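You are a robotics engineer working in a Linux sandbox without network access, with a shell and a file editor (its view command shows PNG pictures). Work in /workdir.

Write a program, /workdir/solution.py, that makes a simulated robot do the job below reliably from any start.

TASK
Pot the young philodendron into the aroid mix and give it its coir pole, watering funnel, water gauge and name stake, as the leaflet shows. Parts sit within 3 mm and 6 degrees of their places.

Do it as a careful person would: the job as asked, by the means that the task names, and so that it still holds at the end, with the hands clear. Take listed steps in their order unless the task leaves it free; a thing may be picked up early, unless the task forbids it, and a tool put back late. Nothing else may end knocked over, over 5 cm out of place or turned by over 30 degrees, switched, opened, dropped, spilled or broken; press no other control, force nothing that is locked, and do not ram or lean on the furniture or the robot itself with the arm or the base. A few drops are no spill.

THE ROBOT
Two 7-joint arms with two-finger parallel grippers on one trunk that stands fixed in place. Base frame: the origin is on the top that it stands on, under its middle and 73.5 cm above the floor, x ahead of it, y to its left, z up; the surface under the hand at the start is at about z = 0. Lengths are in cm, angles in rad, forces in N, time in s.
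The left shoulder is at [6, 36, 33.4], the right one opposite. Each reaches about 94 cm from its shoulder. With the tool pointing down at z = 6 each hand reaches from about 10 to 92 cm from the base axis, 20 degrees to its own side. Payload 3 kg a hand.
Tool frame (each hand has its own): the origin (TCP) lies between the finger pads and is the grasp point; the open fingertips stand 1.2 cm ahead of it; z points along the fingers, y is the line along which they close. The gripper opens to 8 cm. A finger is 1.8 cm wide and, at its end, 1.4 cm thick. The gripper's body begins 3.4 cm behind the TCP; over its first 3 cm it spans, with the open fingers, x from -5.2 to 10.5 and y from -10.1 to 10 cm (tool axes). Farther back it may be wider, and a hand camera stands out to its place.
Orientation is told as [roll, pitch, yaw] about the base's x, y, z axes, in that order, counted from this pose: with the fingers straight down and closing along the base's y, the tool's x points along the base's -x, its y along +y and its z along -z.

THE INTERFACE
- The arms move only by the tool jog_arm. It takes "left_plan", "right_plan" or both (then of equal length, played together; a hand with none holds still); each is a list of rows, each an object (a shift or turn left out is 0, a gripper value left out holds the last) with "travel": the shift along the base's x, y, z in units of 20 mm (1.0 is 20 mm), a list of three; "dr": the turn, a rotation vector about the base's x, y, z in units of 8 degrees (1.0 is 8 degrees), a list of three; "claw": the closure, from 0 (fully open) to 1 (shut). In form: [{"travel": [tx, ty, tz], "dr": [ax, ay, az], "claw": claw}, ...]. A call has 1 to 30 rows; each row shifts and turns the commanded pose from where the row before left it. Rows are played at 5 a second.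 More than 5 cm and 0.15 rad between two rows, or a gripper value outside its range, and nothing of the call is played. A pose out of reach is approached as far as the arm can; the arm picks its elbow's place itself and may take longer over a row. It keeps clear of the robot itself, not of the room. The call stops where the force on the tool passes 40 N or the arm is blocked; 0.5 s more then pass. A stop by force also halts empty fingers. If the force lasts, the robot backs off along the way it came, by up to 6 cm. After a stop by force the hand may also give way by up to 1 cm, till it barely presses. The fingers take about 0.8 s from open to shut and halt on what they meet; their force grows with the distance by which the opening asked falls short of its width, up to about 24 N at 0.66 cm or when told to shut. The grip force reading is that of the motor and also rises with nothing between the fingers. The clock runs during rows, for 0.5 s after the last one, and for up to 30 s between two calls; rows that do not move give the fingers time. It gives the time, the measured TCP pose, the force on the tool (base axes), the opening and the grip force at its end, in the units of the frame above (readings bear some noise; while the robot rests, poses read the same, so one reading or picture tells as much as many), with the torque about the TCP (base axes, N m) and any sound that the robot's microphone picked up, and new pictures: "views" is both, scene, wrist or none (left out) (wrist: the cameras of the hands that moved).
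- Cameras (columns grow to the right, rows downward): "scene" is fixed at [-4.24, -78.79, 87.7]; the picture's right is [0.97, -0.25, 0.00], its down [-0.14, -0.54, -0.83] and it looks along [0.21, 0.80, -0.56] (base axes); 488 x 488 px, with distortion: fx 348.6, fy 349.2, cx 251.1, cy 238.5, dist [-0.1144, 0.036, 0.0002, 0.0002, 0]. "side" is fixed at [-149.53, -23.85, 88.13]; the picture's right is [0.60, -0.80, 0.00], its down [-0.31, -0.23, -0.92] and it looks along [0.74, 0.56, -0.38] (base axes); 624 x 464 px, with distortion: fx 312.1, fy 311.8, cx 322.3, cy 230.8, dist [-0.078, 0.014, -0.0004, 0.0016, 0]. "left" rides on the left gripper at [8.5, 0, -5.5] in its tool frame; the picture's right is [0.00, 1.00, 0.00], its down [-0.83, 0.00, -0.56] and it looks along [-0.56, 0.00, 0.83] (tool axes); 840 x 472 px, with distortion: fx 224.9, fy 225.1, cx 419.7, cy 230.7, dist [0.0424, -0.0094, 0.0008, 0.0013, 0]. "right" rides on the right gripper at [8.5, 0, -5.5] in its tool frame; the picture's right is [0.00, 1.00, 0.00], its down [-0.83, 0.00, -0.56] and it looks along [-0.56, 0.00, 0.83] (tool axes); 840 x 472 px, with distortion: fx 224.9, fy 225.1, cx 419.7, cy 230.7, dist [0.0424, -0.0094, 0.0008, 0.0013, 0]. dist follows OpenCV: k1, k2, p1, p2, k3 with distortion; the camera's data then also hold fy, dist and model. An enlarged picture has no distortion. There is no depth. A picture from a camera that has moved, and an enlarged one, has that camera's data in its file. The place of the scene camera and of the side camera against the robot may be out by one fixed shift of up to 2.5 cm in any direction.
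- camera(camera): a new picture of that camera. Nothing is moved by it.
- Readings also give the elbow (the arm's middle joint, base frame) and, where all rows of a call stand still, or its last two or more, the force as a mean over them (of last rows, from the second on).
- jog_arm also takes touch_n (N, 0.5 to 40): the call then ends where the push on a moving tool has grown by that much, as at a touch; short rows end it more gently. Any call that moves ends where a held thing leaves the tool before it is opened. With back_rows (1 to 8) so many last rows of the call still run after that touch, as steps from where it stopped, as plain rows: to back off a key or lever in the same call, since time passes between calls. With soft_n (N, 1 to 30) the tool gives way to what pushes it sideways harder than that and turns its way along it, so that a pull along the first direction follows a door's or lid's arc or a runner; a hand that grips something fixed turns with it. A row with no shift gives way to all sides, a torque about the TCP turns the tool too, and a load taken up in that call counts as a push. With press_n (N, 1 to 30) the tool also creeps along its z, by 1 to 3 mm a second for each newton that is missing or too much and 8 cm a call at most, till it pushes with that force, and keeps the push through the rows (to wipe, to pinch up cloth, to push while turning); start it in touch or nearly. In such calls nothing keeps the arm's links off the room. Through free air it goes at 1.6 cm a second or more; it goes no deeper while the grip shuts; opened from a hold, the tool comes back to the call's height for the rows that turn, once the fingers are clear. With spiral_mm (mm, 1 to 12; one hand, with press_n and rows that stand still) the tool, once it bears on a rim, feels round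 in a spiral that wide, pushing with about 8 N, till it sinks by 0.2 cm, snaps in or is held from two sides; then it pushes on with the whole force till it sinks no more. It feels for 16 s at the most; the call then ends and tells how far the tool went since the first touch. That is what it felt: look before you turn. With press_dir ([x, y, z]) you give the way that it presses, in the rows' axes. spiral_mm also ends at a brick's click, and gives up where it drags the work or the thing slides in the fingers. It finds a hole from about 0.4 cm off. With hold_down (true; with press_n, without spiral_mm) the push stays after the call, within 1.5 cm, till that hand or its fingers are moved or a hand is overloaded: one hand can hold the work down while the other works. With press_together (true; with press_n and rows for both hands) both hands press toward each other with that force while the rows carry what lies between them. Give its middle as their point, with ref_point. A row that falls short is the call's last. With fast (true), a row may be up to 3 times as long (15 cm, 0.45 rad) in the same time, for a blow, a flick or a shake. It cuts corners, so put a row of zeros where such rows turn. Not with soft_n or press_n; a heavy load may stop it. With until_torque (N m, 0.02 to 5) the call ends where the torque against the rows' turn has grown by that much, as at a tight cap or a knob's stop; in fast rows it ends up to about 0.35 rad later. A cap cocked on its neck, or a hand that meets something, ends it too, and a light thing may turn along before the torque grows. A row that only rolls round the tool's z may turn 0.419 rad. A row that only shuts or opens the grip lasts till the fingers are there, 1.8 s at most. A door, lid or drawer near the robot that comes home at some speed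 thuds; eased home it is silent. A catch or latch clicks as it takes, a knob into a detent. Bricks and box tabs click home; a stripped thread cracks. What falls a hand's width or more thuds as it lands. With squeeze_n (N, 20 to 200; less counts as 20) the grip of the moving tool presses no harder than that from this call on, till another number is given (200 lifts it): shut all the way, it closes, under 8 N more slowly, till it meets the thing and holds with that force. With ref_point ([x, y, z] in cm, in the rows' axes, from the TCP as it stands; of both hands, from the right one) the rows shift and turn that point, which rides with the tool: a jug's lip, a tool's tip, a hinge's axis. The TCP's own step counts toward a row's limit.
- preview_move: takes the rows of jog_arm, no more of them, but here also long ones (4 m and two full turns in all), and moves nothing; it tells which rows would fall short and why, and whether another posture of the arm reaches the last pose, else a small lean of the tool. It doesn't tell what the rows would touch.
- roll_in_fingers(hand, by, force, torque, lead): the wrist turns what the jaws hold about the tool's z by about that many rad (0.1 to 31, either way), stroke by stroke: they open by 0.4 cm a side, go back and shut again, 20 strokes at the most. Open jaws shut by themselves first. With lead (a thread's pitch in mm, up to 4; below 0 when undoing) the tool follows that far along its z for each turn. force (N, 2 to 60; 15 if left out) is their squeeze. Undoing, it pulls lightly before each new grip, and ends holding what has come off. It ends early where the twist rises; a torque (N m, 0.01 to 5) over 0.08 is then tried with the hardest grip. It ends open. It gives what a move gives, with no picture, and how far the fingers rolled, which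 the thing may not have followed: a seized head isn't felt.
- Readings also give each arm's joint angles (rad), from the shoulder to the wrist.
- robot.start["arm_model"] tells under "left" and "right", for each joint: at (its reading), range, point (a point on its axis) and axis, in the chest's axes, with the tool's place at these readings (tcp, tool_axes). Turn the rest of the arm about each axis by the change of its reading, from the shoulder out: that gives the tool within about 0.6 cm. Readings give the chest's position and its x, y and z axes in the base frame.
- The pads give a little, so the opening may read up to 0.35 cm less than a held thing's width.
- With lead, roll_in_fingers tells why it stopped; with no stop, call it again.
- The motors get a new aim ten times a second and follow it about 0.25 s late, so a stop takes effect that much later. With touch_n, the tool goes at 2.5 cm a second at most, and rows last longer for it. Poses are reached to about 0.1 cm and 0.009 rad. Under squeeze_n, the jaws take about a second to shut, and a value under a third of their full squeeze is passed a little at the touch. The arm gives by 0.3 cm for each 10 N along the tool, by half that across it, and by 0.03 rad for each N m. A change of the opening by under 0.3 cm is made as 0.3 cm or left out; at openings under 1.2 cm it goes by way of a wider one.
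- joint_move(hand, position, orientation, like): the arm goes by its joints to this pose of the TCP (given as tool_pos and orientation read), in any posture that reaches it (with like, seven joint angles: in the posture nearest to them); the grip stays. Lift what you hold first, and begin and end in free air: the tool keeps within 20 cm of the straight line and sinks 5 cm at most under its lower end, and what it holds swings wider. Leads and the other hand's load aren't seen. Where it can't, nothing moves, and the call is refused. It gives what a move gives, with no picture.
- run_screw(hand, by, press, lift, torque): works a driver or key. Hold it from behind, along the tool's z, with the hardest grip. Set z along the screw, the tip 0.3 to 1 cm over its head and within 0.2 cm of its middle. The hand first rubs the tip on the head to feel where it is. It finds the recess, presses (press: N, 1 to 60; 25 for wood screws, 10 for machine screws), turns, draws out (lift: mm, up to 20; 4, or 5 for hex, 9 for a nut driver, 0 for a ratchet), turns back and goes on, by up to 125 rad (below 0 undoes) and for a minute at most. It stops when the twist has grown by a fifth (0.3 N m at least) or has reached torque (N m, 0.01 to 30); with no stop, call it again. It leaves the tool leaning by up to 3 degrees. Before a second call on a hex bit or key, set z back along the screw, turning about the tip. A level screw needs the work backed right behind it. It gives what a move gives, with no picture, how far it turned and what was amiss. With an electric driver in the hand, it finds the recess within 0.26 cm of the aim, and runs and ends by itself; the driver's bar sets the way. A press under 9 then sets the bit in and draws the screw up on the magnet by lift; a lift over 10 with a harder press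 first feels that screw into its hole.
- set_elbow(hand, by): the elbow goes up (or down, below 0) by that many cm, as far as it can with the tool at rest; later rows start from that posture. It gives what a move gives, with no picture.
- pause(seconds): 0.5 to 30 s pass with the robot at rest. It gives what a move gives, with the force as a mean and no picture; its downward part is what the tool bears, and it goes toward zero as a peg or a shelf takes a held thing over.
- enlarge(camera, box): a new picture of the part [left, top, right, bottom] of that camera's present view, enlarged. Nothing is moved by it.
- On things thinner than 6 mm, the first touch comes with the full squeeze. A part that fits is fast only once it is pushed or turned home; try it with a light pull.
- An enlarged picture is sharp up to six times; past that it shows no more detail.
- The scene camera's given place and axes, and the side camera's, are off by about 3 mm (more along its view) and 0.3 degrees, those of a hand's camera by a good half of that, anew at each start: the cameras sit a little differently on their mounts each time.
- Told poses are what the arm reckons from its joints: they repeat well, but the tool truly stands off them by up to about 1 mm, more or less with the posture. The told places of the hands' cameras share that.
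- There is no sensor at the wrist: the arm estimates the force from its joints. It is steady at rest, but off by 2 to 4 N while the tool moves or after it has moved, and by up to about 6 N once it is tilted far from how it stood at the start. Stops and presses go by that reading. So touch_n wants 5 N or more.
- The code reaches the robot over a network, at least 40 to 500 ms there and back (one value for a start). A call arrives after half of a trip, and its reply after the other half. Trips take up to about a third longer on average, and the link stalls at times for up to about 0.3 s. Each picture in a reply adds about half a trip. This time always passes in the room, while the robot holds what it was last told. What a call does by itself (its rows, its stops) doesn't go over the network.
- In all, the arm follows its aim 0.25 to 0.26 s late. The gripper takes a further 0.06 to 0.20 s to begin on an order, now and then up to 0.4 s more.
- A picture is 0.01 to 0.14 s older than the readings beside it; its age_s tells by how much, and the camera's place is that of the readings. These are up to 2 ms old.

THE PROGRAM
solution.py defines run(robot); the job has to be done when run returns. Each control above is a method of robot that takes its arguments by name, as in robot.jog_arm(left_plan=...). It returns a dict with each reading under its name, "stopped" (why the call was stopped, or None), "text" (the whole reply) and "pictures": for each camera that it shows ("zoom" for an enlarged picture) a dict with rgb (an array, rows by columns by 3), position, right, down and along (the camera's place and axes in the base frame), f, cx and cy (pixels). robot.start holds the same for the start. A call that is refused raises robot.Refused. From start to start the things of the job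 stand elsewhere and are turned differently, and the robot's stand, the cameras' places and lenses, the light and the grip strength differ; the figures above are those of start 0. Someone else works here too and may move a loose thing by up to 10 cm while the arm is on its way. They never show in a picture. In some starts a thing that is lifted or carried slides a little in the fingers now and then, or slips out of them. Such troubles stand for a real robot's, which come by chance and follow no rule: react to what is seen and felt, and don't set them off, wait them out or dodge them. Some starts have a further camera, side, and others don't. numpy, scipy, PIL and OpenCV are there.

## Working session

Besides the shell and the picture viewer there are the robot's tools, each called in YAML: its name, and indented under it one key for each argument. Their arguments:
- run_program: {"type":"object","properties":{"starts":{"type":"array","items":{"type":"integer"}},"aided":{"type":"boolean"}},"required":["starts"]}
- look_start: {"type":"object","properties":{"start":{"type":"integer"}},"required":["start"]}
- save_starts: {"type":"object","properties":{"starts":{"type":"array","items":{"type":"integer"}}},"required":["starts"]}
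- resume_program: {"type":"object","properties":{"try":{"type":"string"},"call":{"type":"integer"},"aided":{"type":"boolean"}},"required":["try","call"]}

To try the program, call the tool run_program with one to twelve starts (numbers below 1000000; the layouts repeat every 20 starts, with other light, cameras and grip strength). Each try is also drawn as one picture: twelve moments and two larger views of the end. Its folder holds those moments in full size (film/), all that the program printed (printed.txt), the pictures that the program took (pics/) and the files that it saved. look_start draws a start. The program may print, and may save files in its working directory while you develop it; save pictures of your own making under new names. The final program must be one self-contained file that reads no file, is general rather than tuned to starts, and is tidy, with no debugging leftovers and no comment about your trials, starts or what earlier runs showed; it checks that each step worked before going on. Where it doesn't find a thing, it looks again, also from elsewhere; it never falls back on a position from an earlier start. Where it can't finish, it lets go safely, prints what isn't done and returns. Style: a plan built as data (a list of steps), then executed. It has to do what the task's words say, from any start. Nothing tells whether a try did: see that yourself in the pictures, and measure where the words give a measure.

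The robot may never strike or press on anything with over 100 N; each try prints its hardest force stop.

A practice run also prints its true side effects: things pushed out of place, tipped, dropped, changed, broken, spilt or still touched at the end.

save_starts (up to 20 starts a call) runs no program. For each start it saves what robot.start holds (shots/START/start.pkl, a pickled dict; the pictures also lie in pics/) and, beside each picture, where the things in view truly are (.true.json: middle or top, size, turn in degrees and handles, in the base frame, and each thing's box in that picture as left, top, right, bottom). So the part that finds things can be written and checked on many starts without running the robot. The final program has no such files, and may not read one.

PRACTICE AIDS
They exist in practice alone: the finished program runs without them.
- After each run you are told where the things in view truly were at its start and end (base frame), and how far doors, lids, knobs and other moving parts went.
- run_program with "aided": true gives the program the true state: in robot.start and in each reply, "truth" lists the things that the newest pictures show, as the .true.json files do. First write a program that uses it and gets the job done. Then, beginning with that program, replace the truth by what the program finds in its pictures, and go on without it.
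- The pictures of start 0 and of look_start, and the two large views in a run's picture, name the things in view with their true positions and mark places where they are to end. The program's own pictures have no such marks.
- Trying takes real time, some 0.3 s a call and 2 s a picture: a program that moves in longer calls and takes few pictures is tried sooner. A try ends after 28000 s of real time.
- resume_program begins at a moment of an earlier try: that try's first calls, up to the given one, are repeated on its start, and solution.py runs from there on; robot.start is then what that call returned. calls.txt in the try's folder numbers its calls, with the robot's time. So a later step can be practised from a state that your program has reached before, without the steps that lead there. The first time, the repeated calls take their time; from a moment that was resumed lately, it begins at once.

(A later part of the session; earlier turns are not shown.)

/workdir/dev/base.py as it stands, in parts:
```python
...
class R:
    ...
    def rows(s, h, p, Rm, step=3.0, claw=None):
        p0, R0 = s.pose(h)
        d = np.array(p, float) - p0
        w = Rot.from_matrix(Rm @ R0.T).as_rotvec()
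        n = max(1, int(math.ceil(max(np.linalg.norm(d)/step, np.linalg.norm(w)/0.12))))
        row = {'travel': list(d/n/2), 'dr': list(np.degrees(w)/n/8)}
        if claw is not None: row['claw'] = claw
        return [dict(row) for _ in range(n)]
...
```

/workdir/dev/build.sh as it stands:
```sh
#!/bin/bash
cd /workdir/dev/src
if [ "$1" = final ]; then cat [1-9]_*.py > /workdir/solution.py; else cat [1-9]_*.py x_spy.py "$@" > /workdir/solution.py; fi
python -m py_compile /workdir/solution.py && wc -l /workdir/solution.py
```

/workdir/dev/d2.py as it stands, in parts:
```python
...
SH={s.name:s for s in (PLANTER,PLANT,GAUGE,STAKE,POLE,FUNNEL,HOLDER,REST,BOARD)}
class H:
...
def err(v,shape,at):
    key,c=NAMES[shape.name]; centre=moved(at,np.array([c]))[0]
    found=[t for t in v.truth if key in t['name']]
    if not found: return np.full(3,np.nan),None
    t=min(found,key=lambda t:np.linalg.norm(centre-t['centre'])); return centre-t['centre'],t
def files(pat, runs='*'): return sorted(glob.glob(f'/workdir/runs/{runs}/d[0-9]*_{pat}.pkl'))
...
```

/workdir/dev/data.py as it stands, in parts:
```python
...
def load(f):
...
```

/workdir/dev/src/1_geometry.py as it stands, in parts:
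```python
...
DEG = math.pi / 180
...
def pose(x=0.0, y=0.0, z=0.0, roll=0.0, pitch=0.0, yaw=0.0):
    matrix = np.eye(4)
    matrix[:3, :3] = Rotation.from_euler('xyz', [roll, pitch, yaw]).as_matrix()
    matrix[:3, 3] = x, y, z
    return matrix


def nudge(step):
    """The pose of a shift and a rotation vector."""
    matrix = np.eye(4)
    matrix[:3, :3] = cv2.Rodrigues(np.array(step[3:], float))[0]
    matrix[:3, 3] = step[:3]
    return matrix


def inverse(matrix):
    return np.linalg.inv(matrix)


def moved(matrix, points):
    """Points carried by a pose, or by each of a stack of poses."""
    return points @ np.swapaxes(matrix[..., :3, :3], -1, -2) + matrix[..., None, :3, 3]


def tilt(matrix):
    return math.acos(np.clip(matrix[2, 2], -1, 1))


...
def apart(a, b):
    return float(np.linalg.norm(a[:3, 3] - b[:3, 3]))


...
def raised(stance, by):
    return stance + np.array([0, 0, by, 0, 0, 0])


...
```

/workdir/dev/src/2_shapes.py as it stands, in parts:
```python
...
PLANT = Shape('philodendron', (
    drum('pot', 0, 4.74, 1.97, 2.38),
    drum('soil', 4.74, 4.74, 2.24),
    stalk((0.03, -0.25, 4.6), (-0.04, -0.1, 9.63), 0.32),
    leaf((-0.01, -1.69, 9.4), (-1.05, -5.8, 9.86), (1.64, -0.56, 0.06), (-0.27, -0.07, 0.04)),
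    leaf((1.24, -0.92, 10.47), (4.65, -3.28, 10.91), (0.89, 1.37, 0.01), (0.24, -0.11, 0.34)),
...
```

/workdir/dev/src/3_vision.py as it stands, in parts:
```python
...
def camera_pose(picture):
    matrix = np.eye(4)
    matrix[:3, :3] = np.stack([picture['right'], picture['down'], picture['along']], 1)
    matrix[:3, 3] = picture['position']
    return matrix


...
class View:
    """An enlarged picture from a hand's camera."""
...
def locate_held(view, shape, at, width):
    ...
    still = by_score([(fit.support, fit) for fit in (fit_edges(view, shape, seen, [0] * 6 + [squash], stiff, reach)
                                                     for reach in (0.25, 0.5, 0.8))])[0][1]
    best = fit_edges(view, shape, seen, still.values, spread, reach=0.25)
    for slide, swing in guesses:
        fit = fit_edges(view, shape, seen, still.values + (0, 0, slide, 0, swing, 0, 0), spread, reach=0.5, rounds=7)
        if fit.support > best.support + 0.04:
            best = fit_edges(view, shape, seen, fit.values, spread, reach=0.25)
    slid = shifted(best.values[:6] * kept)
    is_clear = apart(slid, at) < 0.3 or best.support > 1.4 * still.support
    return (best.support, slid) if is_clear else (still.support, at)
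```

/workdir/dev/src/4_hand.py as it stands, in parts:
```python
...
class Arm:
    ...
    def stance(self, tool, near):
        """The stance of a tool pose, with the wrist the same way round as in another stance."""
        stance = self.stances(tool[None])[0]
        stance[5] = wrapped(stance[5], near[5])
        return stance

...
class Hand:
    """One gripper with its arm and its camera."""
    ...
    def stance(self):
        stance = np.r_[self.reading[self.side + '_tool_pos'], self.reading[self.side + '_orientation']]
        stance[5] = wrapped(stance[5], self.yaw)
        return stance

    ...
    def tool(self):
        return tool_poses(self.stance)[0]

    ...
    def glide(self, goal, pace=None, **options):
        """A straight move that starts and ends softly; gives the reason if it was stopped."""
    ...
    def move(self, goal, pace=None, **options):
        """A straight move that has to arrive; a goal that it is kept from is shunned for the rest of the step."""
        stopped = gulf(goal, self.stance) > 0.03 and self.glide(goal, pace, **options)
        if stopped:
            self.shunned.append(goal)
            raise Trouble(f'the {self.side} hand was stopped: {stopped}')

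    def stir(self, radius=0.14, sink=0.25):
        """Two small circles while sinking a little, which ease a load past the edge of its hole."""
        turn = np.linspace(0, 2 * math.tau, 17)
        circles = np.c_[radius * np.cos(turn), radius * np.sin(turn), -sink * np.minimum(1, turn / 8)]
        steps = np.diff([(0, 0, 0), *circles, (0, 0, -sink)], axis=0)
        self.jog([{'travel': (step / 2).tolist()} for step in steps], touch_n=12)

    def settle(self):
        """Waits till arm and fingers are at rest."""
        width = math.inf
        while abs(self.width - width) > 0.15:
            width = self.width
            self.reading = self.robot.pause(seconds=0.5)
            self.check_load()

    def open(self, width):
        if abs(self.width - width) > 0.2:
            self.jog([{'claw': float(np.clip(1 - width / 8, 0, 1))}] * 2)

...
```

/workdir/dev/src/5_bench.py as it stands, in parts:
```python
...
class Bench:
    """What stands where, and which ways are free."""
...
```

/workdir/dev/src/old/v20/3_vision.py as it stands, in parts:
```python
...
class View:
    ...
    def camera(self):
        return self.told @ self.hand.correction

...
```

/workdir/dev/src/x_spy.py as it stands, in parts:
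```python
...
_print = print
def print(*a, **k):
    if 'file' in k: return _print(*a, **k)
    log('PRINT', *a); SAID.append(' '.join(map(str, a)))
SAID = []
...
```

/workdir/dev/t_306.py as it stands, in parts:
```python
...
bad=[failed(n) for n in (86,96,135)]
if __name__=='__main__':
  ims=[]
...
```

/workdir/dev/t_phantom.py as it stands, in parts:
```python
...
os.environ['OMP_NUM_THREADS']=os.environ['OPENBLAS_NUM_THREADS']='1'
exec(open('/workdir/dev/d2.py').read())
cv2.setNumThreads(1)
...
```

```bash
cd /workdir && python - <<'E'
import glob,re,collections
tot=collections.Counter(); miss=collections.Counter(); rows=[]
for f in sorted(glob.glob('runs/0[2-4]*/log.txt')):
    L=open(f).read().split('\n')
    seq=[(l.split()[3],float(l.split()[5])) for l in L if ' LOWER ' in l]
    g=[x for n,x in seq if n=='philodendron']
    if g:
        tot['p']+=1
        if g[0]>1.2: rows.append((f[5:-8],g))
print(tot, len(rows))
for r in rows: print(r)
E
grep -h "passed\|over 40\|40 N" runs/0[2-4]*/log.txt | cut -c1-200 | head; grep -h "stopped in row" runs/0[2-4]*/log.txt | sed 's/.*hand)://' | cut -c1-50 | sort | uniq -c
```

```text
Counter({'p': 114}) 0
[414 p54] jog l 6 [33.45 17.05  2.29] [  0.1  12.1 -25.8] w 3.51 F [-0.7, -0.4, -1.0] stopped in row 6 (left hand): the force on the tool passed its limit at 40 
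[562 p72] jog l 10 [ 30.56 -22.22   2.36] [  0.  -17.9 -25.9] w 1.51 F [-0.4, 0.3, -0.1] stopped in row 7 (left hand): the force on the tool passed its limit at 40 
[269 p30] jog l 17 [35.59 18.67  4.18] [ 0.4 40.2 68.7] w 0.0 F [0.9, -2.0, 1.6] stopped in row 6 (left hand): the force on the tool passed its limit at 40 
[267 p48] jog l 5 [45.12 13.18 11.2 ] [ 0.3 10.3 15.2] w 0.0 F [0.0, -1.0, 2.2] stopped in row 5 (left hand): the force on the tool passed its limit at 40 
[453 p64] jog l 10 [34.76 25.58  2.44] [  0.1  34.8 179.4] w 3.5 F [-2.3, 1.9, -0.1] stopped in row 7 (left hand): the force on the tool passed its limit at 40 
[482 p59] jog l 9 [33.58 26.06  8.56] [ 0.7 30.9 50.6] w 7.96 F [-1.4, 0.4, -2.4] stopped in row 9 (left hand): the force on the tool passed its limit at 40 
[482 p59] PRINT name stake: the left hand was stopped: stopped in row 9 (left hand): the force on the tool passed its limit at 40 N (the readings are from after the stop); the commanded pose is now th
[85 p13] jog l 6 [31.09 21.05  4.36] [-10.9   9.1 -93.9] w 3.18 F [0.7, 0.6, 3.2] stopped in row 6 (left hand): the force on the tool passed its limit at 40 
[958 p124] jog l 6 [35.2  15.03  2.38] [  0.2  23.1 -88.1] w 3.64 F [-0.7, -0.8, -1.4] stopped in row 6 (left hand): the force on the tool passed its limit at 40 
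    390  the force on the tool changed by as much as
    465  the force on the tool changed by as much as 
    589  the force on the tool changed by as much as w
     27  the force on the tool changed by as much as was a
      8  the force on the tool passed its limit at 40 
      1  the force on the tool passed its limit at 40 N (t
      8  the held thing left the tool; the commanded
     26  the held thing left the tool; the commanded 
     18  the held thing left the tool; the commanded p
     20  the held thing left the tool; the commanded pose 
```

```bash
cd /workdir && cat > dev/src/x_low.py <<'E'


def _run(robot):
    raw = robot.robot
    for side in ('left', 'right'):
        robot.start.setdefault('pictures', {})
        if side not in robot.start['pictures']: robot.start['pictures'][side] = raw.camera(camera=side)['pictures'][side]
    robot.start.setdefault('arm_model', ARM_MODEL)
    robot.bench = Bench()
    hand = Hand(robot, 'left'); hand.yaw = -2.84
    def state(text):
        out = raw.camera(camera='left')
        t = [t for t in out['truth'] if 'philo' in t['name']]
        print(text, hand.stance[:3], 'w', hand.width, 'F', hand.reading['left_force'], (hand.reading['stopped'] or '')[-60:], t and (t[0]['centre'], t[0]['yaw'], t[0]['tilt']))
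    start = hand.stance
    state('start')
    for dx, dy in OFFSETS:
        hand.move(start + (dx, dy, 0, 0, 0, 0), 1.0); hand.settle()
        hand.glide(raised(hand.stance, -4.2), 0.18, touch_n=6); state('touch %s %s' % (dx, dy))
        if hand.stance[2] < start[2] - 2: break
        if STIR:
            hand.stir(); state('  stir')
            hand.glide(raised(hand.stance, -3.5), 0.18, touch_n=6); state('  push')
            if hand.stance[2] < start[2] - 2: break
        hand.move(raised(hand.stance, start[2] - hand.stance[2]), 1.0); state('  up')
    for s in SAID: _print(s)
E
python - <<'E'
import pickle,glob
s=pickle.load(open(sorted(glob.glob('/workdir/shots/*/start.pkl'))[0],'rb'))
open('/workdir/dev/src/x_lowcfg.py','w').write('\nARM_MODEL = %r\nSTIR = True\nOFFSETS = [(0,0),(-0.2,0),(0.0,-0.2),(0.2,0.0)]\n' % (s['arm_model'],))
E
dev/build.sh x_lowcfg.py x_low.py
```

```text
1903 /workdir/solution.py
```

resume_program:
  try: "048_start427"
  call: 51
  aided: true

```text
start 427: the program ran to its end; ended at 143 s after 43 calls; force stops 0; side effects: pole plant is still touched; picture: runs/053_start427/film.png
truly, at the start (base frame, cm): young philodendron middle [37.1, 22.9, 8.5], turned 104.0 degrees; coir pole section middle [28.0, -10.0, 5.4], turned 110.0 degrees; coir pole section middle [28.4, -25.4, 5.4], turned 127.0 degrees; coir pole section middle [36.6, -12.0, 5.4], turned 152.0 degrees; watering funnel middle [36.7, -30.1, 3.3], turned 97.0 degrees; water gauge middle [27.2, 36.3, 4.8], turned -56.0 degrees; bamboo name stake middle [38.1, 33.5, 4.9], turned -90.0 degrees; leaflet middle [60.7, 3.0, 13.3], turned -93.0 degrees; glazed planter middle [29.9, 3.5, 6.4], turned -90.0 degrees
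truly, at the end (base frame, cm): young philodendron middle [24.8, 4.3, 17.5], turned -101.0 degrees; coir pole section middle [28.0, -10.0, 5.4], turned 110.0 degrees; coir pole section middle [28.4, -25.4, 5.4], turned 127.0 degrees; coir pole section middle [36.6, -12.0, 5.4], turned 152.0 degrees; watering funnel middle [36.7, -30.1, 3.3], turned 97.0 degrees; water gauge middle [27.2, 36.3, 4.8], turned -56.0 degrees; bamboo name stake middle [38.1, 33.5, 4.9], turned -90.0 degrees; glazed planter middle [29.9, 3.5, 6.4], turned -90.0 degrees; work board middle [31.2, 3.5, 1.8], turned -90.0 degrees; leaflet middle [60.7, 3.0, 13.3], turned -93.0 degrees; work board middle [16.3, 3.5, -13.0], turned -90.0 degrees
start [25.34  3.22 23.64] w 1.15 F [1.0, 1.2, -0.4]  ([24.7, 3.7, 17.6], -91.0, 3)
touch 0 0 [25.33  3.18 23.16] w 1.15 F [-0.2, 0.6, 0.8] ose now lies on the row's line, as far along as the tool got ([24.7, 3.7, 17.1], -92.0, 3)
  stir [25.34  3.13 23.13] w 1.15 F [0.5, 1.0, 5.4]  ([24.7, 3.7, 17.1], -93.0, 3)
  push [25.37  3.14 23.12] w 1.15 F [-0.6, 1.0, 1.6] ose now lies on the row's line, as far along as the tool got ([24.7, 3.7, 17.1], -94.0, 3)
  up [25.36  3.16 23.62] w 1.15 F [-0.1, 0.6, -1.6]  ([24.7, 3.8, 17.6], -94.0, 3)
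touch -0.2 0 [25.18  3.22 23.14] w 1.12 F [1.4, 0.3, 1.3] ose now lies on the row's line, as far along as the tool got ([24.5, 3.9, 17.2], -95.0, 3)
  stir [25.18  3.25 23.08] w 1.65 F [2.0, 1.6, 2.4]  ([24.5, 4.0, 17.1], -96.0, 3)
  push [25.12  3.31 23.09] w 1.65 F [0.8, 1.8, 0.5] ose now lies on the row's line, as far along as the tool got ([24.5, 4.0, 17.1], -96.0, 3)
  up [25.14  3.29 23.57] w 1.61 F [-0.7, 0.7, -0.2]  ([24.5, 4.0, 17.6], -96.0, 3)
touch 0.0 -0.2 [25.34  2.93 23.22] w 1.33 F [0.7, 0.3, 1.1] ose now lies on the row's line, as far along as the tool got ([24.7, 3.7, 17.2], -98.0, 3)
  stir [25.36  3.01 23.17] w 1.65 F [0.5, -0.1, 3.1]  ([24.7, 3.8, 17.1], -99.0, 4)
  push [25.32  3.02 23.18] w 1.65 F [-0.8, 0.3, 3.8] ose now lies on the row's line, as far along as the tool got ([24.6, 3.8, 17.1], -99.0, 4)
  up [25.32  3.01 23.61] w 1.57 F [-1.1, 0.1, -0.8]  ([24.7, 3.7, 17.5], -99.0, 3)
touch 0.2 0.0 [25.54  3.15 23.2 ] w 1.4 F [0.8, 0.3, -0.7] ose now lies on the row's line, as far along as the tool got ([24.8, 4.1, 17.2], -100.0, 5)
  stir [25.55  3.19 23.13] w 1.65 F [0.6, 1.7, 0.0]  ([24.7, 4.4, 17.1], -101.0, 7)
  push [25.55  3.19 23.17] w 1.61 F [0.5, 2.2, 0.4] ose now lies on the row's line, as far along as the tool got ([24.7, 4.4, 17.1], -101.0, 7)
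  up [25.56  3.21 23.57] w 1.5 F [1.1, 0.4, 0.1]  ([24.8, 4.3, 17.5], -101.0, 6)
16 troubles;   up [25.56  3.21 23.57] w 1.5 F [1.1, 0.4, 0.1]  ([24.8, 4.3, 17.5], -101.0, 6) calls 24 t 142.4 cpu 1
```

```bash
cd /workdir && cp dev/final_v44.py solution.py
```

```text
(no output)
```

```bash
cd /workdir && cat dev/t_held2.py; sed -n 1,60p dev/d2.py; grep -n "def fit_edges" -A62 dev/src/3_vision.py
```

```text
import os
os.environ['OMP_NUM_THREADS']=os.environ['OPENBLAS_NUM_THREADS']='1'
__name__='x'
exec(open('/workdir/dev/t_306.py').read()); cv2.setNumThreads(1)
new=locate_held; src=open('/workdir/dev/src/old/v43/3_vision.py').read(); exec(src[src.index('def locate_held'):]); old=locate_held
f_=dict(old=old,new=new)[sys.argv[1]]; rng=np.random.default_rng(0)
def shake(at): return nudge(rng.normal(0,(.06,.06,.06,.008,.008,.01)))@at
for v in bad[:2]:
    out=[f_(v,PLANT,shake(at0),2.6) for _ in range(12)]; print(v.name,'gross',sum(apart(a,at0)>.8 and s>.3 for s,a in out),'/12 support %.2f'%np.median([s for s,a in out]))
import random; t0=time.time()
for name,n in (('philodendron',110),('gauge',45),('stake',35),('pole',60),('funnel',35)):
    fs=files('held_'+name,'03[2-9]_*')+files('held_'+name,'04[0-6]_*'); random.Random(1).shuffle(fs); E=[]
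    for f in fs[:n]:
        v=load(f); 
        if not v.hand.load or not v.truth: continue
        shape=SH[v.hand.load[0]]; at=v.hand.load[1]; w=2.6 if shape is PLANT else 1
        if shape is PLANT and tilt(v.hand.tool@at)>.3: continue
        e0=err(v,shape,v.hand.tool@at)[0]
        if np.isnan(e0).any(): continue
        s,a=f_(v,shape,shake(at) if shape is PLANT else at,w); a=a if s>.3 else at
        E.append((np.linalg.norm(e0),np.linalg.norm(err(v,shape,v.hand.tool@a)[0]),s,v.name))
    e=np.array([x[:3] for x in E]); print(name,len(e),'before >.5:',(e[:,0]>.5).sum(),'after >.5:',(e[:,1]>.5).sum(),'>.3:',(e[:,1]>.3).sum(),'median %.3f support med %.2f p10 %.2f'%(np.median(e[:,1]),np.median(e[:,2]),np.percentile(e[:,2],10)),[(round(x[0],1),round(x[1],1),x[3][:17]) for x in E if x[1]>.5][:4],flush=True)
print('%.0fs'%(time.time()-t0))
import pickle, glob, sys, os, time, numpy as np
for f in sorted(glob.glob('/workdir/dev/src/[1-9]_*.py')): exec(compile(open(f).read(),f,'exec'))
np.set_printoptions(precision=2,suppress=True,linewidth=200)
NAMES = {'planter': ('planter', (0, 0, 5.5)), 'philodendron': ('philodendron', (-0.33, -1.83, 7.6)),
         'water gauge': ('gauge', (0, 0, 3.9)), 'name stake': ('stake', (0, 0, 3.55)),
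         'pole section': ('pole', (0, 0, 4.5)), 'funnel': ('funnel', (0, 0, 2.4))}
SH={s.name:s for s in (PLANTER,PLANT,GAUGE,STAKE,POLE,FUNNEL,HOLDER,REST,BOARD)}
class H:
    lens=property(lambda h: h.mount@h.correction)
def load(f):
    f=f[:-4]; d=pickle.load(open(f+'.pkl','rb')); pic=dict(d['meta']); pic['rgb']=cv2.imread(f+'.png')[...,::-1]
    side=d['side']; r=d['reading']; h=H(); h.__dict__.update(d['hand']); h.side=side
    h.width=r[side+'_gripper_width']; h.tool=tool_poses(np.r_[r[side+'_tool_pos'],r[side+'_orientation']])[0]
    v=View(pic,h); v.truth=d['truth']; v.name='/'.join(f.split('/')[-2:]); v.d=d
    return v
def bench_of(v):
    b=Bench(); L=v.d['bench']
    b.fitted['planter']=Thing(PLANTER,L[0][1]); b.board=Thing(BOARD,L[-1][1])
    for n,at,depth,fit in L[1:-1]:
        t=Thing(SH[n],at,Seat(b.planter,np.eye(4),depth) if depth else None); b.fitted.update({len(b.fitted):t}) if fit else b.loose.append(t)
    return b
def err(v,shape,at):
    key,c=NAMES[shape.name]; centre=moved(at,np.array([c]))[0]
    found=[t for t in v.truth if key in t['name']]
    if not found: return np.full(3,np.nan),None
    t=min(found,key=lambda t:np.linalg.norm(centre-t['centre'])); return centre-t['centre'],t
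def files(pat, runs='*'): return sorted(glob.glob(f'/workdir/runs/{runs}/d[0-9]*_{pat}.pkl'))
def overlay(v, things, gain=None):
    im=v.rgb[...,::-1]*(gain or 110/max(20,v.rgb.mean())); im=np.clip(im,0,255).astype(np.uint8).copy()
    im[v.hidden>0]=im[v.hidden>0]*0.6+(60,0,0)
    for shape,at in things:
        pts,px,n=v.contour(shape,inverse(v.camera)@at)
        for p in px: cv2.circle(im,tuple(np.round(p*16).astype(int)),14,(0,255,255),-1,cv2.LINE_AA,4)
    cv2.putText(im,v.name,(3,14),0,0.5,(255,255,0),1)
    return im
def sheet(ims, cols=2, scale=1.0, out='/workdir/view/a.png'):
    ims=[cv2.resize(i,None,fx=scale,fy=scale,interpolation=cv2.INTER_AREA) for i in ims]
    h=max(i.shape[0] for i in ims); w=max(i.shape[1] for i in ims); M=np.zeros(((len(ims)+cols-1)//cols*h,cols*w,3),np.uint8)
    for k,i in enumerate(ims): M[k//cols*h:k//cols*h+i.shape[0],k%cols*w:k%cols*w+i.shape[1]]=i
    cv2.imwrite(out,M)
236:def fit_edges(view, shape, seen, values, spread, reach=0.35, rounds=6):
237-    """Moves a model's outline onto the edges in a picture.
238-
239-    seen(values) is the pose of the shape in the camera's axes. The values are held near their
240-    first guess by their spread. Edges are sought within reach (cm), then ever closer.
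241-    """
242-    first, values, spread = np.array(values, float), np.array(values, float), np.array(spread, float)
243-    support = 0.0
244-    for turn in range(rounds):
245-        points, pixels, normals = view.contour(shape, seen(values))
246-        if len(points) < 5:
247-            return Fit(values, 0.0)
248-        scale = view.focal / np.median(moved(seen(values), points)[:, 2])
249-        span = max(4.0, scale * max(0.09, reach * 0.6 ** turn))
250-        offsets, weights = view.edges(pixels, normals, span)
251-        trials = [view.pixels(moved(seen(values + 1e-4 * unit), points)) for unit in np.eye(len(values))]
252-        slopes = np.einsum('knd,nd->nk', (np.array(trials) - pixels) / 1e-4, normals)
253-        change = np.zeros(len(values))
254-        for widen in (3, 2, 1.5, 1, 1, 1):
255-            trust = weights / (1 + (4 * (offsets - slopes @ change) / (span * widen)) ** 2) ** 1.5
256-            rows = slopes * (4 * trust / span ** 2)[:, None]
257-            normal = rows.T @ slopes + np.diag(spread ** -2.0)
258-            change = np.linalg.solve(normal, rows.T @ offsets + (first - values) / spread ** 2)
259-        values += change
260-        support = float(trust.mean())
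261-    return Fit(values, support)
262-
263-
264-def turned(shape, at, turn):
265-    """A pose turned about the shape's middle by a rotation vector in the base's axes."""
266-    middle = pose(*moved(at, shape.middle[None])[0])
267-    return middle @ nudge([0, 0, 0, *turn]) @ inverse(middle) @ at
268-
269-
270-def tipped(shape, at, angle):
271-    """A pose tipped further, or back, till it leans by an angle."""
272-    axis = np.cross((0, 0, 1), at[:3, 2])
273-    return turned(shape, at, axis * (angle - tilt(at)) / (np.linalg.norm(axis) + 1e-9))
274-
275-
276-def grounded(shape, at, floor):
277-    """A pose raised or lowered till the shape touches the floor; floor(points) is its height under them."""
278-    points = moved(at, shape.skin)
279-    return pose(z=(floor(points) - points[:, 2]).max()) @ at
280-
281-
282-def by_score(trials):
283-    return sorted(trials, key=lambda trial: -trial[0])
284-
285-
286-def search(view, shape, spot, floor, fallen=False):
287-    """The likeliest poses, with their scores, for a standing or fallen shape whose mark shows at a spot."""
288-    marked = np.concatenate([piece.points for piece in shape.pieces if piece.colour == shape.mark[0]])
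289-    level = floor(view.ray(spot, shape.mark[1]))
290-    trials = []
291-    for side, angle in shape.falls if fallen else [(0, 0)]:
292-        ring = []
293-        for yaw in ANY_HEADING if angle % 180 or not shape.is_round else [0]:
294-            at = grounded(shape, pose(pitch=angle * DEG, yaw=yaw * DEG) @ pose(yaw=-side * DEG), lambda _: level)
295-            mark = moved(at, marked).mean(0)
296-            ring.append(view.match(shape, pose(*(view.ray(spot, mark[2]) - mark)) @ at, 1.0 + shape.mark[1] * 0.6))
297-        peaks = [trial for i, trial in enumerate(ring) if trial[0] >= max(ring[i - 1][0], ring[i + 1 - len(ring)][0])]
298-        trials += by_score(peaks)[:3 if fallen else 1]
```

```bash
cd /workdir && grep -h -B1 "HELD" runs/049_start427/log.txt | head -8 | cut -c1-200; ls runs/049_start427 | grep philo; grep -l "HELD.*err" runs/0[2-4]*/log.txt | wc -l; grep -n "class View" -A50 dev/src/3_vision.py
```

```text
[67 p11]     held fit 0.40 foot [-0.18  0.   -0.07] swing 1.5 before err [-0.1   0.04 -0.02] tilt 1.2/2 yaw 97.8/100.0
[67 p11] HELD slid -0.08 err [-0.11  0.03  0.06] tilt 1.5/2 yaw 97.8/100.0
--
[75 p13]     held fit 0.54 foot [-0.06  0.    0.05] swing 0.7 before err [0.1  0.07 0.03] tilt 0.2/1 yaw -90.3/-91.0
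[75 p13] HELD slid 0.01 err [-0.05  0.03 -0.05] tilt 0.5/1 yaw -90.3/-91.0
--
[113 p19]     held fit 0.72 foot [ 0.05  0.   -0.06] swing 0.2 before err [-0.05 -0.02 -0.21] tilt 0.4/0
[113 p19] HELD slid 0.00 err [-0.05 -0.02 -0.21] tilt 0.4/0
d004_sight_philodendron.pkl
d004_sight_philodendron.png
d008_sight_philodendron.pkl
d008_sight_philodendron.png
d009_sight_philodendron.pkl
d009_sight_philodendron.png
d010_sight_philodendron.pkl
d010_sight_philodendron.png
d011_held_philodendron.pkl
d011_held_philodendron.png
d013_held_philodendron.pkl
d013_held_philodendron.png
d014_sight_philodendron.pkl
d014_sight_philodendron.png
123
44:class View:
45-    """An enlarged picture from a hand's camera."""
46-
47-    def __init__(self, picture, hand):
48-        self.hand = hand
49-        self.camera = hand.tool @ hand.lens
50-        self.focal = picture['f']
51-        self.centre = np.array([picture['cx'], picture['cy']])
52-        self.rgb = picture['rgb'].astype(np.float32)
53-        self.likenesses = {}
54-        self.hidden = np.zeros(self.rgb.shape[:2], np.uint8)
55-        for low, high in hand_boxes(hand.width)[:5]:
56-            corners = lattice(np.maximum(low, (-9, -99, -6)), high, 99)
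57-            fill(self.hidden, self.pixels(moved(inverse(hand.lens), corners)), 1)
58-        self.hidden = cv2.dilate(self.hidden, np.ones((5, 5), np.uint8), iterations=1 + int(self.focal / 300))
59-
60-    def pixels(self, points):
61-        """Where points given in the camera's axes show."""
62-        return points[..., :2] / np.maximum(points[..., 2:], 0.5) * self.focal + self.centre
63-
64-    def cover(self, things):
65-        """This view without the part that these things take up."""
66-        view = copy.copy(self)
67-        view.likenesses = {}
68-        for thing in things:
69-            seen = inverse(self.camera) @ thing.at
70-            mask = np.zeros_like(self.hidden)
71-            for piece in thing.showing.pieces:
72-                points = moved(seen, piece.points)
73-                if points[:, 2].min() > 1:
74-                    fill(mask, self.pixels(points), 1)
75-            view.hidden = view.hidden | cv2.dilate(mask, np.ones((7, 7), np.uint8))
76-        return view
77-
78-    def shows(self, points):
79-        """The share of some points that is in the picture and not hidden."""
80-        pixels = np.round(self.pixels(moved(inverse(self.camera), points))).astype(int)
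81-        pixels = pixels[((pixels >= 0) & (pixels < self.hidden.shape[::-1])).all(1)]
82-        return (self.hidden[pixels[:, 1], pixels[:, 0]] == 0).sum() / len(points)
83-
84-    def learn_board_colour(self, top):
85-        """Takes the middle of what is grey-green among some points as the board's colour, if enough of it shows."""
86-        top = moved(inverse(self.camera), top)
87-        within = np.zeros_like(self.hidden)
88-        if (top[:, 2] > 3).any():
89-            fill(within, self.pixels(top[top[:, 2] > 3]), 1)
90-        logs = np.log(cv2.GaussianBlur(self.rgb, (0, 0), 2.0) + 5)[within > self.hidden][::4]
91-        tint = logs[:, (0, 2)] - logs[:, 1:2]
92-        middle, wide = np.array([-0.04, -0.16]), np.array([0.11, 0.14])
93-        for _ in range(3):
94-            near = (np.abs(tint - middle) < wide).all(1)
```

```bash
cd /workdir && cat > dev/t_427.py <<'E'
import os, json
os.environ['OMP_NUM_THREADS']=os.environ['OPENBLAS_NUM_THREADS']='1'
__name__='x'
exec(open('/workdir/dev/d2.py').read()); cv2.setNumThreads(1)
new=locate_held; src=open('/workdir/dev/src/old/v43/3_vision.py').read(); exec(src[src.index('def locate_held'):]); old=locate_held; locate_held=new
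ref=load(files('pads_left','049_*')[0]); lens=load(files('held_gauge','049_*')[0]).hand.lens
r=load(files('held_philodendron','049_*')[0]); at0=r.hand.load[1]
told=None
def pic(n,width=1.15):
    j=json.load(open(f'/workdir/runs/048_start427/pics/{n}_zoom.json')); j['rgb']=cv2.imread(f'/workdir/runs/048_start427/pics/{n}_zoom.png')[...,::-1]
    h=H(); h.mount=lens; h.correction=np.eye(4); h.side='left'; h.width=width; h.board_colour=r.hand.board_colour
    h.tool=camera_pose(j)@inverse(ref.hand.lens); v=View(j,h); v.name=n; return v
E
cat > /tmp/t.py <<'E'
exec(open('/workdir/dev/t_427.py').read())
ims=[]
for n in ('047','059'):
    v=pic(n); print(n, v.hand.tool[:3,3])
    for nm,f in (('old',old),('new',new)):
        s,a=f(v,PLANT,at0,2.6); print(nm,'%.2f'%s,(a-at0)[:3,3],'middle',moved(v.hand.tool@a,np.array([(-0.33,-1.83,7.6)])),'foot',(v.hand.tool@a)[:3,3],'tilt %.1f'%(tilt(v.hand.tool@a)/DEG))
    fe=fit_edges
    def spy(*a,**k):
        o=fe(*a,**k); print('    ',np.array(a[3])[[2,4]],k.get('reach',a[5:]),'->',o.values*(1,1,1,57.3,57.3,57.3,1),'%.3f'%o.support); return o
    fit_edges=spy; new(v,PLANT,at0,2.6); fit_edges=fe
E
python /tmp/t.py
```

```text
047 [36.79 23.43 18.06]
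old 0.37 [-0.19  0.   -0.07] middle [[37.26 22.81 12.04]] foot [35.53 22.78  4.41] tilt 1.0
new 0.37 [-0.19  0.   -0.07] middle [[37.26 22.81 12.04]] foot [35.53 22.78  4.41] tilt 1.0
     [0. 0.] (0.25,) -> [ 0.    0.17 -0.01  2.44 -0.    1.41  0.53] 0.284
     [0. 0.] (0.5,) -> [-0.01  0.14 -0.02  6.81 -0.76  2.49  0.52] 0.360
     [0. 0.] (0.8,) -> [-0.01  0.12 -0.02  6.6  -0.74  1.67  0.52] 0.361
     [-0.02 -0.01] 0.25 -> [ 0.05  0.13 -0.06  6.77 -1.02  2.12  0.52] 0.375
     [-0.02 -0.01] 0.5 -> [ 0.03  0.13 -0.06  6.85 -0.97  2.59  0.52] 0.374
     [ 0.48 -0.01] 0.5 -> [ 0.01  0.13 -0.04  6.87 -0.9   2.75  0.52] 0.369
     [ 0.98 -0.01] 0.5 -> [-0.33 -0.08  0.55  5.88  0.08  3.48  0.53] 0.401
     [ 1.48 -0.01] 0.5 -> [-0.09  0.27  1.47  8.34 -2.53  0.94  0.54] 0.289
     [ 1.98 -0.01] 0.5 -> [-0.35  0.18  1.89  8.61 -1.55  3.61  0.53] 0.263
     [ 2.48 -0.01] 0.5 -> [ 0.09  0.09  2.66  7.72 -3.51 -1.94  0.52] 0.211
     [-0.02  0.11] 0.5 -> [ 0.02  0.13 -0.06  6.85 -0.95  2.63  0.52] 0.373
     [-0.02 -0.13] 0.5 -> [ 0.13  0.07 -0.01  6.31 -6.84 -0.5   0.53] 0.355
     [0.48 0.24] 0.5 -> [ 0.05 -0.08  0.04  5.85 13.81  2.43  0.47] 0.212
     [ 0.48 -0.26] 0.5 -> [  0.11   0.08   0.08   6.81 -13.56   0.96   0.54] 0.300
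     [1.48 0.14] 0.5 -> [-0.23  0.17  1.47  6.39  8.37  5.8   0.5 ] 0.198
     [ 1.48 -0.16] 0.5 -> [-0.09  0.22  1.58  7.88 -7.97  2.16  0.53] 0.223
059 [25.4   3.27 26.3 ]
old 0.52 [-0.98  0.   -0.08] middle [[24.75  3.74 20.18]] foot [26.29  3.29 12.53] tilt 2.2
new 0.39 [0. 0. 0.] middle [[25.22  3.89 20.2 ]] foot [27.22  3.57 12.64] tilt 1.3
     [0. 0.] (0.25,) -> [-0.02  0.09 -0.04  1.29 -0.06  2.12  0.5 ] 0.348
     [0. 0.] (0.5,) -> [-0.02  0.04 -0.02  3.04 -1.2   0.26  0.51] 0.387
     [0. 0.] (0.8,) -> [-0.02  0.04 -0.02  2.98 -1.28  0.23  0.51] 0.393
     [-0.02 -0.02] 0.25 -> [-0.03  0.05 -0.    3.13 -3.93  1.6   0.5 ] 0.507
     [-0.02 -0.02] 0.5 -> [-0.1   0.07  0.03  3.55 -3.63  3.32  0.51] 0.520
     [ 0.48 -0.02] 0.5 -> [-0.11  0.07  0.04  3.6  -3.6   3.42  0.51] 0.515
     [ 0.98 -0.02] 0.5 -> [-0.37 -0.01  0.98  2.27 -3.45 -1.6   0.55] 0.411
     [ 1.48 -0.02] 0.5 -> [-0.03  0.03  1.38  4.23 -3.    1.46  0.49] 0.256
     [ 1.98 -0.02] 0.5 -> [-0.09 -0.02  1.71  5.19 -2.65  4.99  0.46] 0.260
     [ 2.48 -0.02] 0.5 -> [-0.08  0.01  2.52  4.28 -3.64 -1.62  0.47] 0.241
     [-0.02  0.1 ] 0.5 -> [ 0.1   0.02 -0.21  1.59  5.22 -2.03  0.49] 0.354
     [-0.02 -0.14] 0.5 -> [-0.01  0.05  0.03  3.34 -6.96  1.7   0.51] 0.432
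     [0.48 0.23] 0.5 -> [-0.11 -0.19  0.18  0.37 13.6  -1.71  0.48] 0.295
     [ 0.48 -0.27] 0.5 -> [  0.1    0.03   0.02   2.5  -10.52   0.26   0.51] 0.375
     [1.48 0.13] 0.5 -> [-0.02  0.03  1.38  3.2  10.3  -0.53  0.48] 0.188
     [ 1.48 -0.17] 0.5 -> [-0.06  0.08  1.51  3.24 -8.38  1.    0.51] 0.214
```

```bash
cd /workdir && nproc && cat dev/t_306.py && cat > dev/t_rule.py <<'E'
exec(open('/workdir/dev/t_427.py').read())
import random, multiprocessing as mp
s=open('/workdir/dev/src/3_vision.py').read(); s=s[s.index('def locate_held'):s.index('    is_clear =')]
exec(s.replace('def locate_held','def raw')+'    return still.support, best.support, slid\n')
def one(job):
    f,seed=job; rng=np.random.default_rng(seed)
    v=load(f)
    if not v.hand.load or not v.truth: return []
    shape=SH[v.hand.load[0]]; at=v.hand.load[1]; w=2.6 if shape is PLANT else 1
    if tilt(v.hand.tool@at)>.15: return []
    e0=err(v,shape,v.hand.tool@at)[0]
    if np.isnan(e0).any() or np.linalg.norm(e0)>.3: return []
    down=-v.hand.tool[2,:3]; plumb=pose(pitch=math.atan2(down[0],down[2])); out=[]
    for k in range(4 if shape is PLANT else 2):
        swing=slide=0
        if k:
            if rng.random()<.65 and v.hand.width>.55: swing=rng.choice((-1,1))*rng.uniform(1.5,7)*DEG*(1 if shape is PLANT else 1.5)
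            if not swing or rng.random()<.3: slide=-rng.uniform(.3,1.3)
        p=plumb@nudge([0,0,slide,0,swing,0])@inverse(plumb)@at
        if shape is PLANT: p=nudge(rng.normal(0,(.04,.04,.04,.005,.003,.008)))@p
        s0,s1,slid=raw(v,shape,p,w)
        e=lambda a: np.linalg.norm(err(v,shape,v.hand.tool@a)[0])
        out.append((shape.name,k,s0,s1,apart(slid,p),e(p),e(slid),apart(p,at),apart(slid,at),v.name))
    return out
jobs=[]
for name,n in (('philodendron',260),('gauge',70),('stake',60),('pole',90),('funnel',60)):
    fs=files('held_'+name,'03[0-9]_*')+files('held_'+name,'04[0-9]_*'); random.Random(1).shuffle(fs); jobs+=[(f,i) for i,f in enumerate(fs[:n])]
with mp.get_context('fork').Pool(os.cpu_count()) as pool:
    import __main__; __main__.one=one; one.__module__='__main__'
    R=sum(pool.map(one,jobs,4),[]) if 0 else None
R=sum((one(j) for j in jobs[int(sys.argv[1])::int(sys.argv[2])]),[])
pickle.dump(R,open('/tmp/rule%s.pkl'%sys.argv[1],'wb')); print(len(R))
E
sed -i '/^with mp/,/if 0 else None/d' dev/t_rule.py; N=$(nproc); [ $N -gt 6 ] && N=6; rm -f /tmp/rule*.pkl; time (for i in $(seq 0 $((N-1))); do python dev/t_rule.py $i $N & done; wait)
```

```text
2
exec(open('/workdir/dev/d2.py').read())
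import json
good=[load(f) for f in files('held*','046_start306')]
g=good[0]; nominal=inverse(g.hand.tool)@camera_pose(g.d['meta']); at0=g.hand.load[1]
def failed(n):
    j=json.load(open(f'/workdir/runs/043_start306/pics/{n:03d}_zoom.json')); j['rgb']=cv2.imread(f'/workdir/runs/043_start306/pics/{n:03d}_zoom.png')[...,::-1]
    h=copy.copy(g.hand); h.tool=camera_pose(j)@inverse(nominal); v=View(j,h); v.name=f'failed {n}'; return v
bad=[failed(n) for n in (86,96,135)]
if __name__=='__main__':
  ims=[]
  for v in [good[0],bad[0],good[1],bad[1],bad[2]]:
    s,at=locate_held(v,PLANT,at0,2.6); off=at@inverse(at0)
    print(v.name,'w',v.hand.width,'tool',v.hand.tool[:3,3],np.degrees(Rotation.from_matrix((v.hand.tool@FINGERS_DOWN)[:3,:3]).as_euler('xyz')),'support %.2f'%s,'foot',(at-at0)[:3,3],'swing %.1f'%np.degrees(Rotation.from_matrix(off[:3,:3]).as_rotvec()[1]))
    S=np.diag([1,min(1,1.13*v.hand.width/2.6),1,1])
    ims.append(overlay(v,[(PLANT,v.hand.tool@S@at0)])[:,230:610])
  sheet(ims,cols=5,scale=0.8)
586
610
real	6m41.129s
user	12m55.882s
sys	0m2.075s
```

```bash
cd /workdir && cat > /tmp/an.py <<'E'
import pickle,glob,numpy as np
np.set_printoptions(precision=2,suppress=True,linewidth=200)
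R=sum((pickle.load(open(f,'rb')) for f in glob.glob('/tmp/rule*.pkl')),[])
rules={'never':lambda s0,s1,d:d<.3,'always':lambda s0,s1,d:d>-1}
for r in (1.4,1.3,1.2,1.1,1.05): rules['ratio %.2f'%r]=lambda s0,s1,d,r=r:(d<.3)|(s1>r*s0)
for c in (.1,.15,.2,.3): rules['1+%.2fd'%c]=lambda s0,s1,d,c=c:(d<.3)|(s1>np.minimum(1+c*d,1.4)*s0)
for name in ('philodendron','water gauge','name stake','pole section','funnel'):
    A=np.array([r[1:9] for r in R if r[0]==name]); k,s0,s1,d,e0,e1,a0,a1=A.T
    print(name,(k==0).sum(),(k>0).sum())
    for n,f in rules.items():
        ok=f(s0,s1,d)&(s1>.3); e=np.where(ok,e1,e0)
        print('   %-11s'%n,'still: >.25 %2d >.4 %2d mean %.3f'%((e[k==0]>.25).sum(),(e[k==0]>.4).sum(),e[k==0].mean()),'| moved: >.25 %3d >.4 %3d mean %.3f'%((e[k>0]>.25).sum(),(e[k>0]>.4).sum(),e[k>0].mean()))
print([ (r[0],)+tuple(round(x,2) for x in r[2:7])+(r[9],) for r in R if r[1]==0 and r[4]>.3 and r[6]>.3])
E
python /tmp/an.py
```

```text
philodendron 173 519
   never       still: >.25 10 >.4  0 mean 0.130 | moved: >.25 484 >.4 397 mean 0.672
   always      still: >.25 12 >.4  4 mean 0.140 | moved: >.25 123 >.4  56 mean 0.206
   ratio 1.40  still: >.25 10 >.4  0 mean 0.130 | moved: >.25 258 >.4 150 mean 0.307
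   ratio 1.30  still: >.25 10 >.4  0 mean 0.130 | moved: >.25 205 >.4  96 mean 0.254
   ratio 1.20  still: >.25 11 >.4  1 mean 0.133 | moved: >.25 168 >.4  76 mean 0.231
   ratio 1.10  still: >.25 12 >.4  4 mean 0.141 | moved: >.25 143 >.4  64 mean 0.217
   ratio 1.05  still: >.25 12 >.4  4 mean 0.141 | moved: >.25 132 >.4  61 mean 0.212
   1+0.10d     still: >.25 12 >.4  4 mean 0.141 | moved: >.25 134 >.4  62 mean 0.213
   1+0.15d     still: >.25 12 >.4  4 mean 0.141 | moved: >.25 146 >.4  67 mean 0.219
   1+0.20d     still: >.25 10 >.4  2 mean 0.135 | moved: >.25 159 >.4  80 mean 0.230
   1+0.30d     still: >.25 10 >.4  2 mean 0.135 | moved: >.25 200 >.4 109 mean 0.264
water gauge 59 59
   never       still: >.25  0 >.4  0 mean 0.085 | moved: >.25  45 >.4  33 mean 0.581
   always      still: >.25  0 >.4  0 mean 0.085 | moved: >.25   0 >.4   0 mean 0.085
   ratio 1.40  still: >.25  0 >.4  0 mean 0.085 | moved: >.25   0 >.4   0 mean 0.094
   ratio 1.30  still: >.25  0 >.4  0 mean 0.085 | moved: >.25   0 >.4   0 mean 0.094
   ratio 1.20  still: >.25  0 >.4  0 mean 0.085 | moved: >.25   0 >.4   0 mean 0.092
   ratio 1.10  still: >.25  0 >.4  0 mean 0.085 | moved: >.25   0 >.4   0 mean 0.087
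   ratio 1.05  still: >.25  0 >.4  0 mean 0.085 | moved: >.25   0 >.4   0 mean 0.085
   1+0.10d     still: >.25  0 >.4  0 mean 0.085 | moved: >.25   0 >.4   0 mean 0.085
   1+0.15d     still: >.25  0 >.4  0 mean 0.085 | moved: >.25   0 >.4   0 mean 0.085
   1+0.20d     still: >.25  0 >.4  0 mean 0.085 | moved: >.25   0 >.4   0 mean 0.085
   1+0.30d     still: >.25  0 >.4  0 mean 0.085 | moved: >.25   0 >.4   0 mean 0.088
name stake 45 45
   never       still: >.25  1 >.4  0 mean 0.127 | moved: >.25  40 >.4  37 mean 0.736
   always      still: >.25  3 >.4  0 mean 0.138 | moved: >.25   5 >.4   1 mean 0.162
   ratio 1.40  still: >.25  2 >.4  0 mean 0.131 | moved: >.25  17 >.4  14 mean 0.299
   ratio 1.30  still: >.25  2 >.4  0 mean 0.131 | moved: >.25  14 >.4  10 mean 0.246
   ratio 1.20  still: >.25  3 >.4  0 mean 0.135 | moved: >.25  12 >.4   8 mean 0.227
   ratio 1.10  still: >.25  3 >.4  0 mean 0.138 | moved: >.25   6 >.4   2 mean 0.170
   ratio 1.05  still: >.25  3 >.4  0 mean 0.138 | moved: >.25   6 >.4   2 mean 0.170
   1+0.10d     still: >.25  3 >.4  0 mean 0.138 | moved: >.25   6 >.4   2 mean 0.170
   1+0.15d     still: >.25  3 >.4  0 mean 0.138 | moved: >.25   6 >.4   2 mean 0.170
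   1+0.20d     still: >.25  3 >.4  0 mean 0.138 | moved: >.25   6 >.4   2 mean 0.170
   1+0.30d     still: >.25  3 >.4  0 mean 0.138 | moved: >.25   8 >.4   4 mean 0.194
pole section 89 89
   never       still: >.25  0 >.4  0 mean 0.095 | moved: >.25  56 >.4  44 mean 0.525
   always      still: >.25  0 >.4  0 mean 0.095 | moved: >.25   0 >.4   0 mean 0.094
   ratio 1.40  still: >.25  0 >.4  0 mean 0.095 | moved: >.25   2 >.4   1 mean 0.106
   ratio 1.30  still: >.25  0 >.4  0 mean 0.095 | moved: >.25   1 >.4   1 mean 0.102
   ratio 1.20  still: >.25  0 >.4  0 mean 0.095 | moved: >.25   0 >.4   0 mean 0.099
   ratio 1.10  still: >.25  0 >.4  0 mean 0.095 | moved: >.25   0 >.4   0 mean 0.095
   ratio 1.05  still: >.25  0 >.4  0 mean 0.095 | moved: >.25   0 >.4   0 mean 0.094
   1+0.10d     still: >.25  0 >.4  0 mean 0.095 | moved: >.25   0 >.4   0 mean 0.094
   1+0.15d     still: >.25  0 >.4  0 mean 0.095 | moved: >.25   0 >.4   0 mean 0.094
   1+0.20d     still: >.25  0 >.4  0 mean 0.095 | moved: >.25   0 >.4   0 mean 0.094
   1+0.30d     still: >.25  0 >.4  0 mean 0.095 | moved: >.25   0 >.4   0 mean 0.095
funnel 59 59
   never       still: >.25  0 >.4  0 mean 0.090 | moved: >.25  44 >.4  33 mean 0.569
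   always      still: >.25  0 >.4  0 mean 0.090 | moved: >.25   3 >.4   1 mean 0.110
   ratio 1.40  still: >.25  0 >.4  0 mean 0.090 | moved: >.25   6 >.4   1 mean 0.126
   ratio 1.30  still: >.25  0 >.4  0 mean 0.090 | moved: >.25   6 >.4   1 mean 0.124
   ratio 1.20  still: >.25  0 >.4  0 mean 0.090 | moved: >.25   4 >.4   1 mean 0.117
   ratio 1.10  still: >.25  0 >.4  0 mean 0.090 | moved: >.25   4 >.4   1 mean 0.117
   ratio 1.05  still: >.25  0 >.4  0 mean 0.090 | moved: >.25   3 >.4   1 mean 0.110
   1+0.10d     still: >.25  0 >.4  0 mean 0.090 | moved: >.25   3 >.4   1 mean 0.110
   1+0.15d     still: >.25  0 >.4  0 mean 0.090 | moved: >.25   3 >.4   1 mean 0.110
   1+0.20d     still: >.25  0 >.4  0 mean 0.090 | moved: >.25   3 >.4   1 mean 0.111
   1+0.30d     still: >.25  0 >.4  0 mean 0.090 | moved: >.25   4 >.4   1 mean 0.117
[('philodendron', 0.36, 0.42, 0.55, np.float64(0.07), np.float64(0.63), '031_start6/d009_held_philodendron'), ('philodendron', 0.09, 0.23, 2.87, np.float64(0.25), np.float64(2.97), '033_start2/d025_held_philodendron'), ('philodendron', 0.38, 0.46, 0.65, np.float64(0.1), np.float64(0.7), '036_start101/d007_held_philodendron'), ('philodendron', 0.37, 0.42, 0.61, np.float64(0.1), np.float64(0.66), '035_start7/d007_held_philodendron'), ('name stake', 0.59, 0.74, 0.3, np.float64(0.14), np.float64(0.32), '041_start6/d046_held_stake'), ('philodendron', 0.11, 0.16, 1.0, np.float64(0.11), np.float64(1.07), '033_start1/d020_held_philodendron'), ('philodendron', 0.35, 0.39, 0.73, np.float64(0.14), np.float64(0.77), '032_start29/d007_held_philodendron'), ('name stake', 0.48, 0.71, 0.38, np.float64(0.11), np.float64(0.31), '033_start12/d108_held_stake')]
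```

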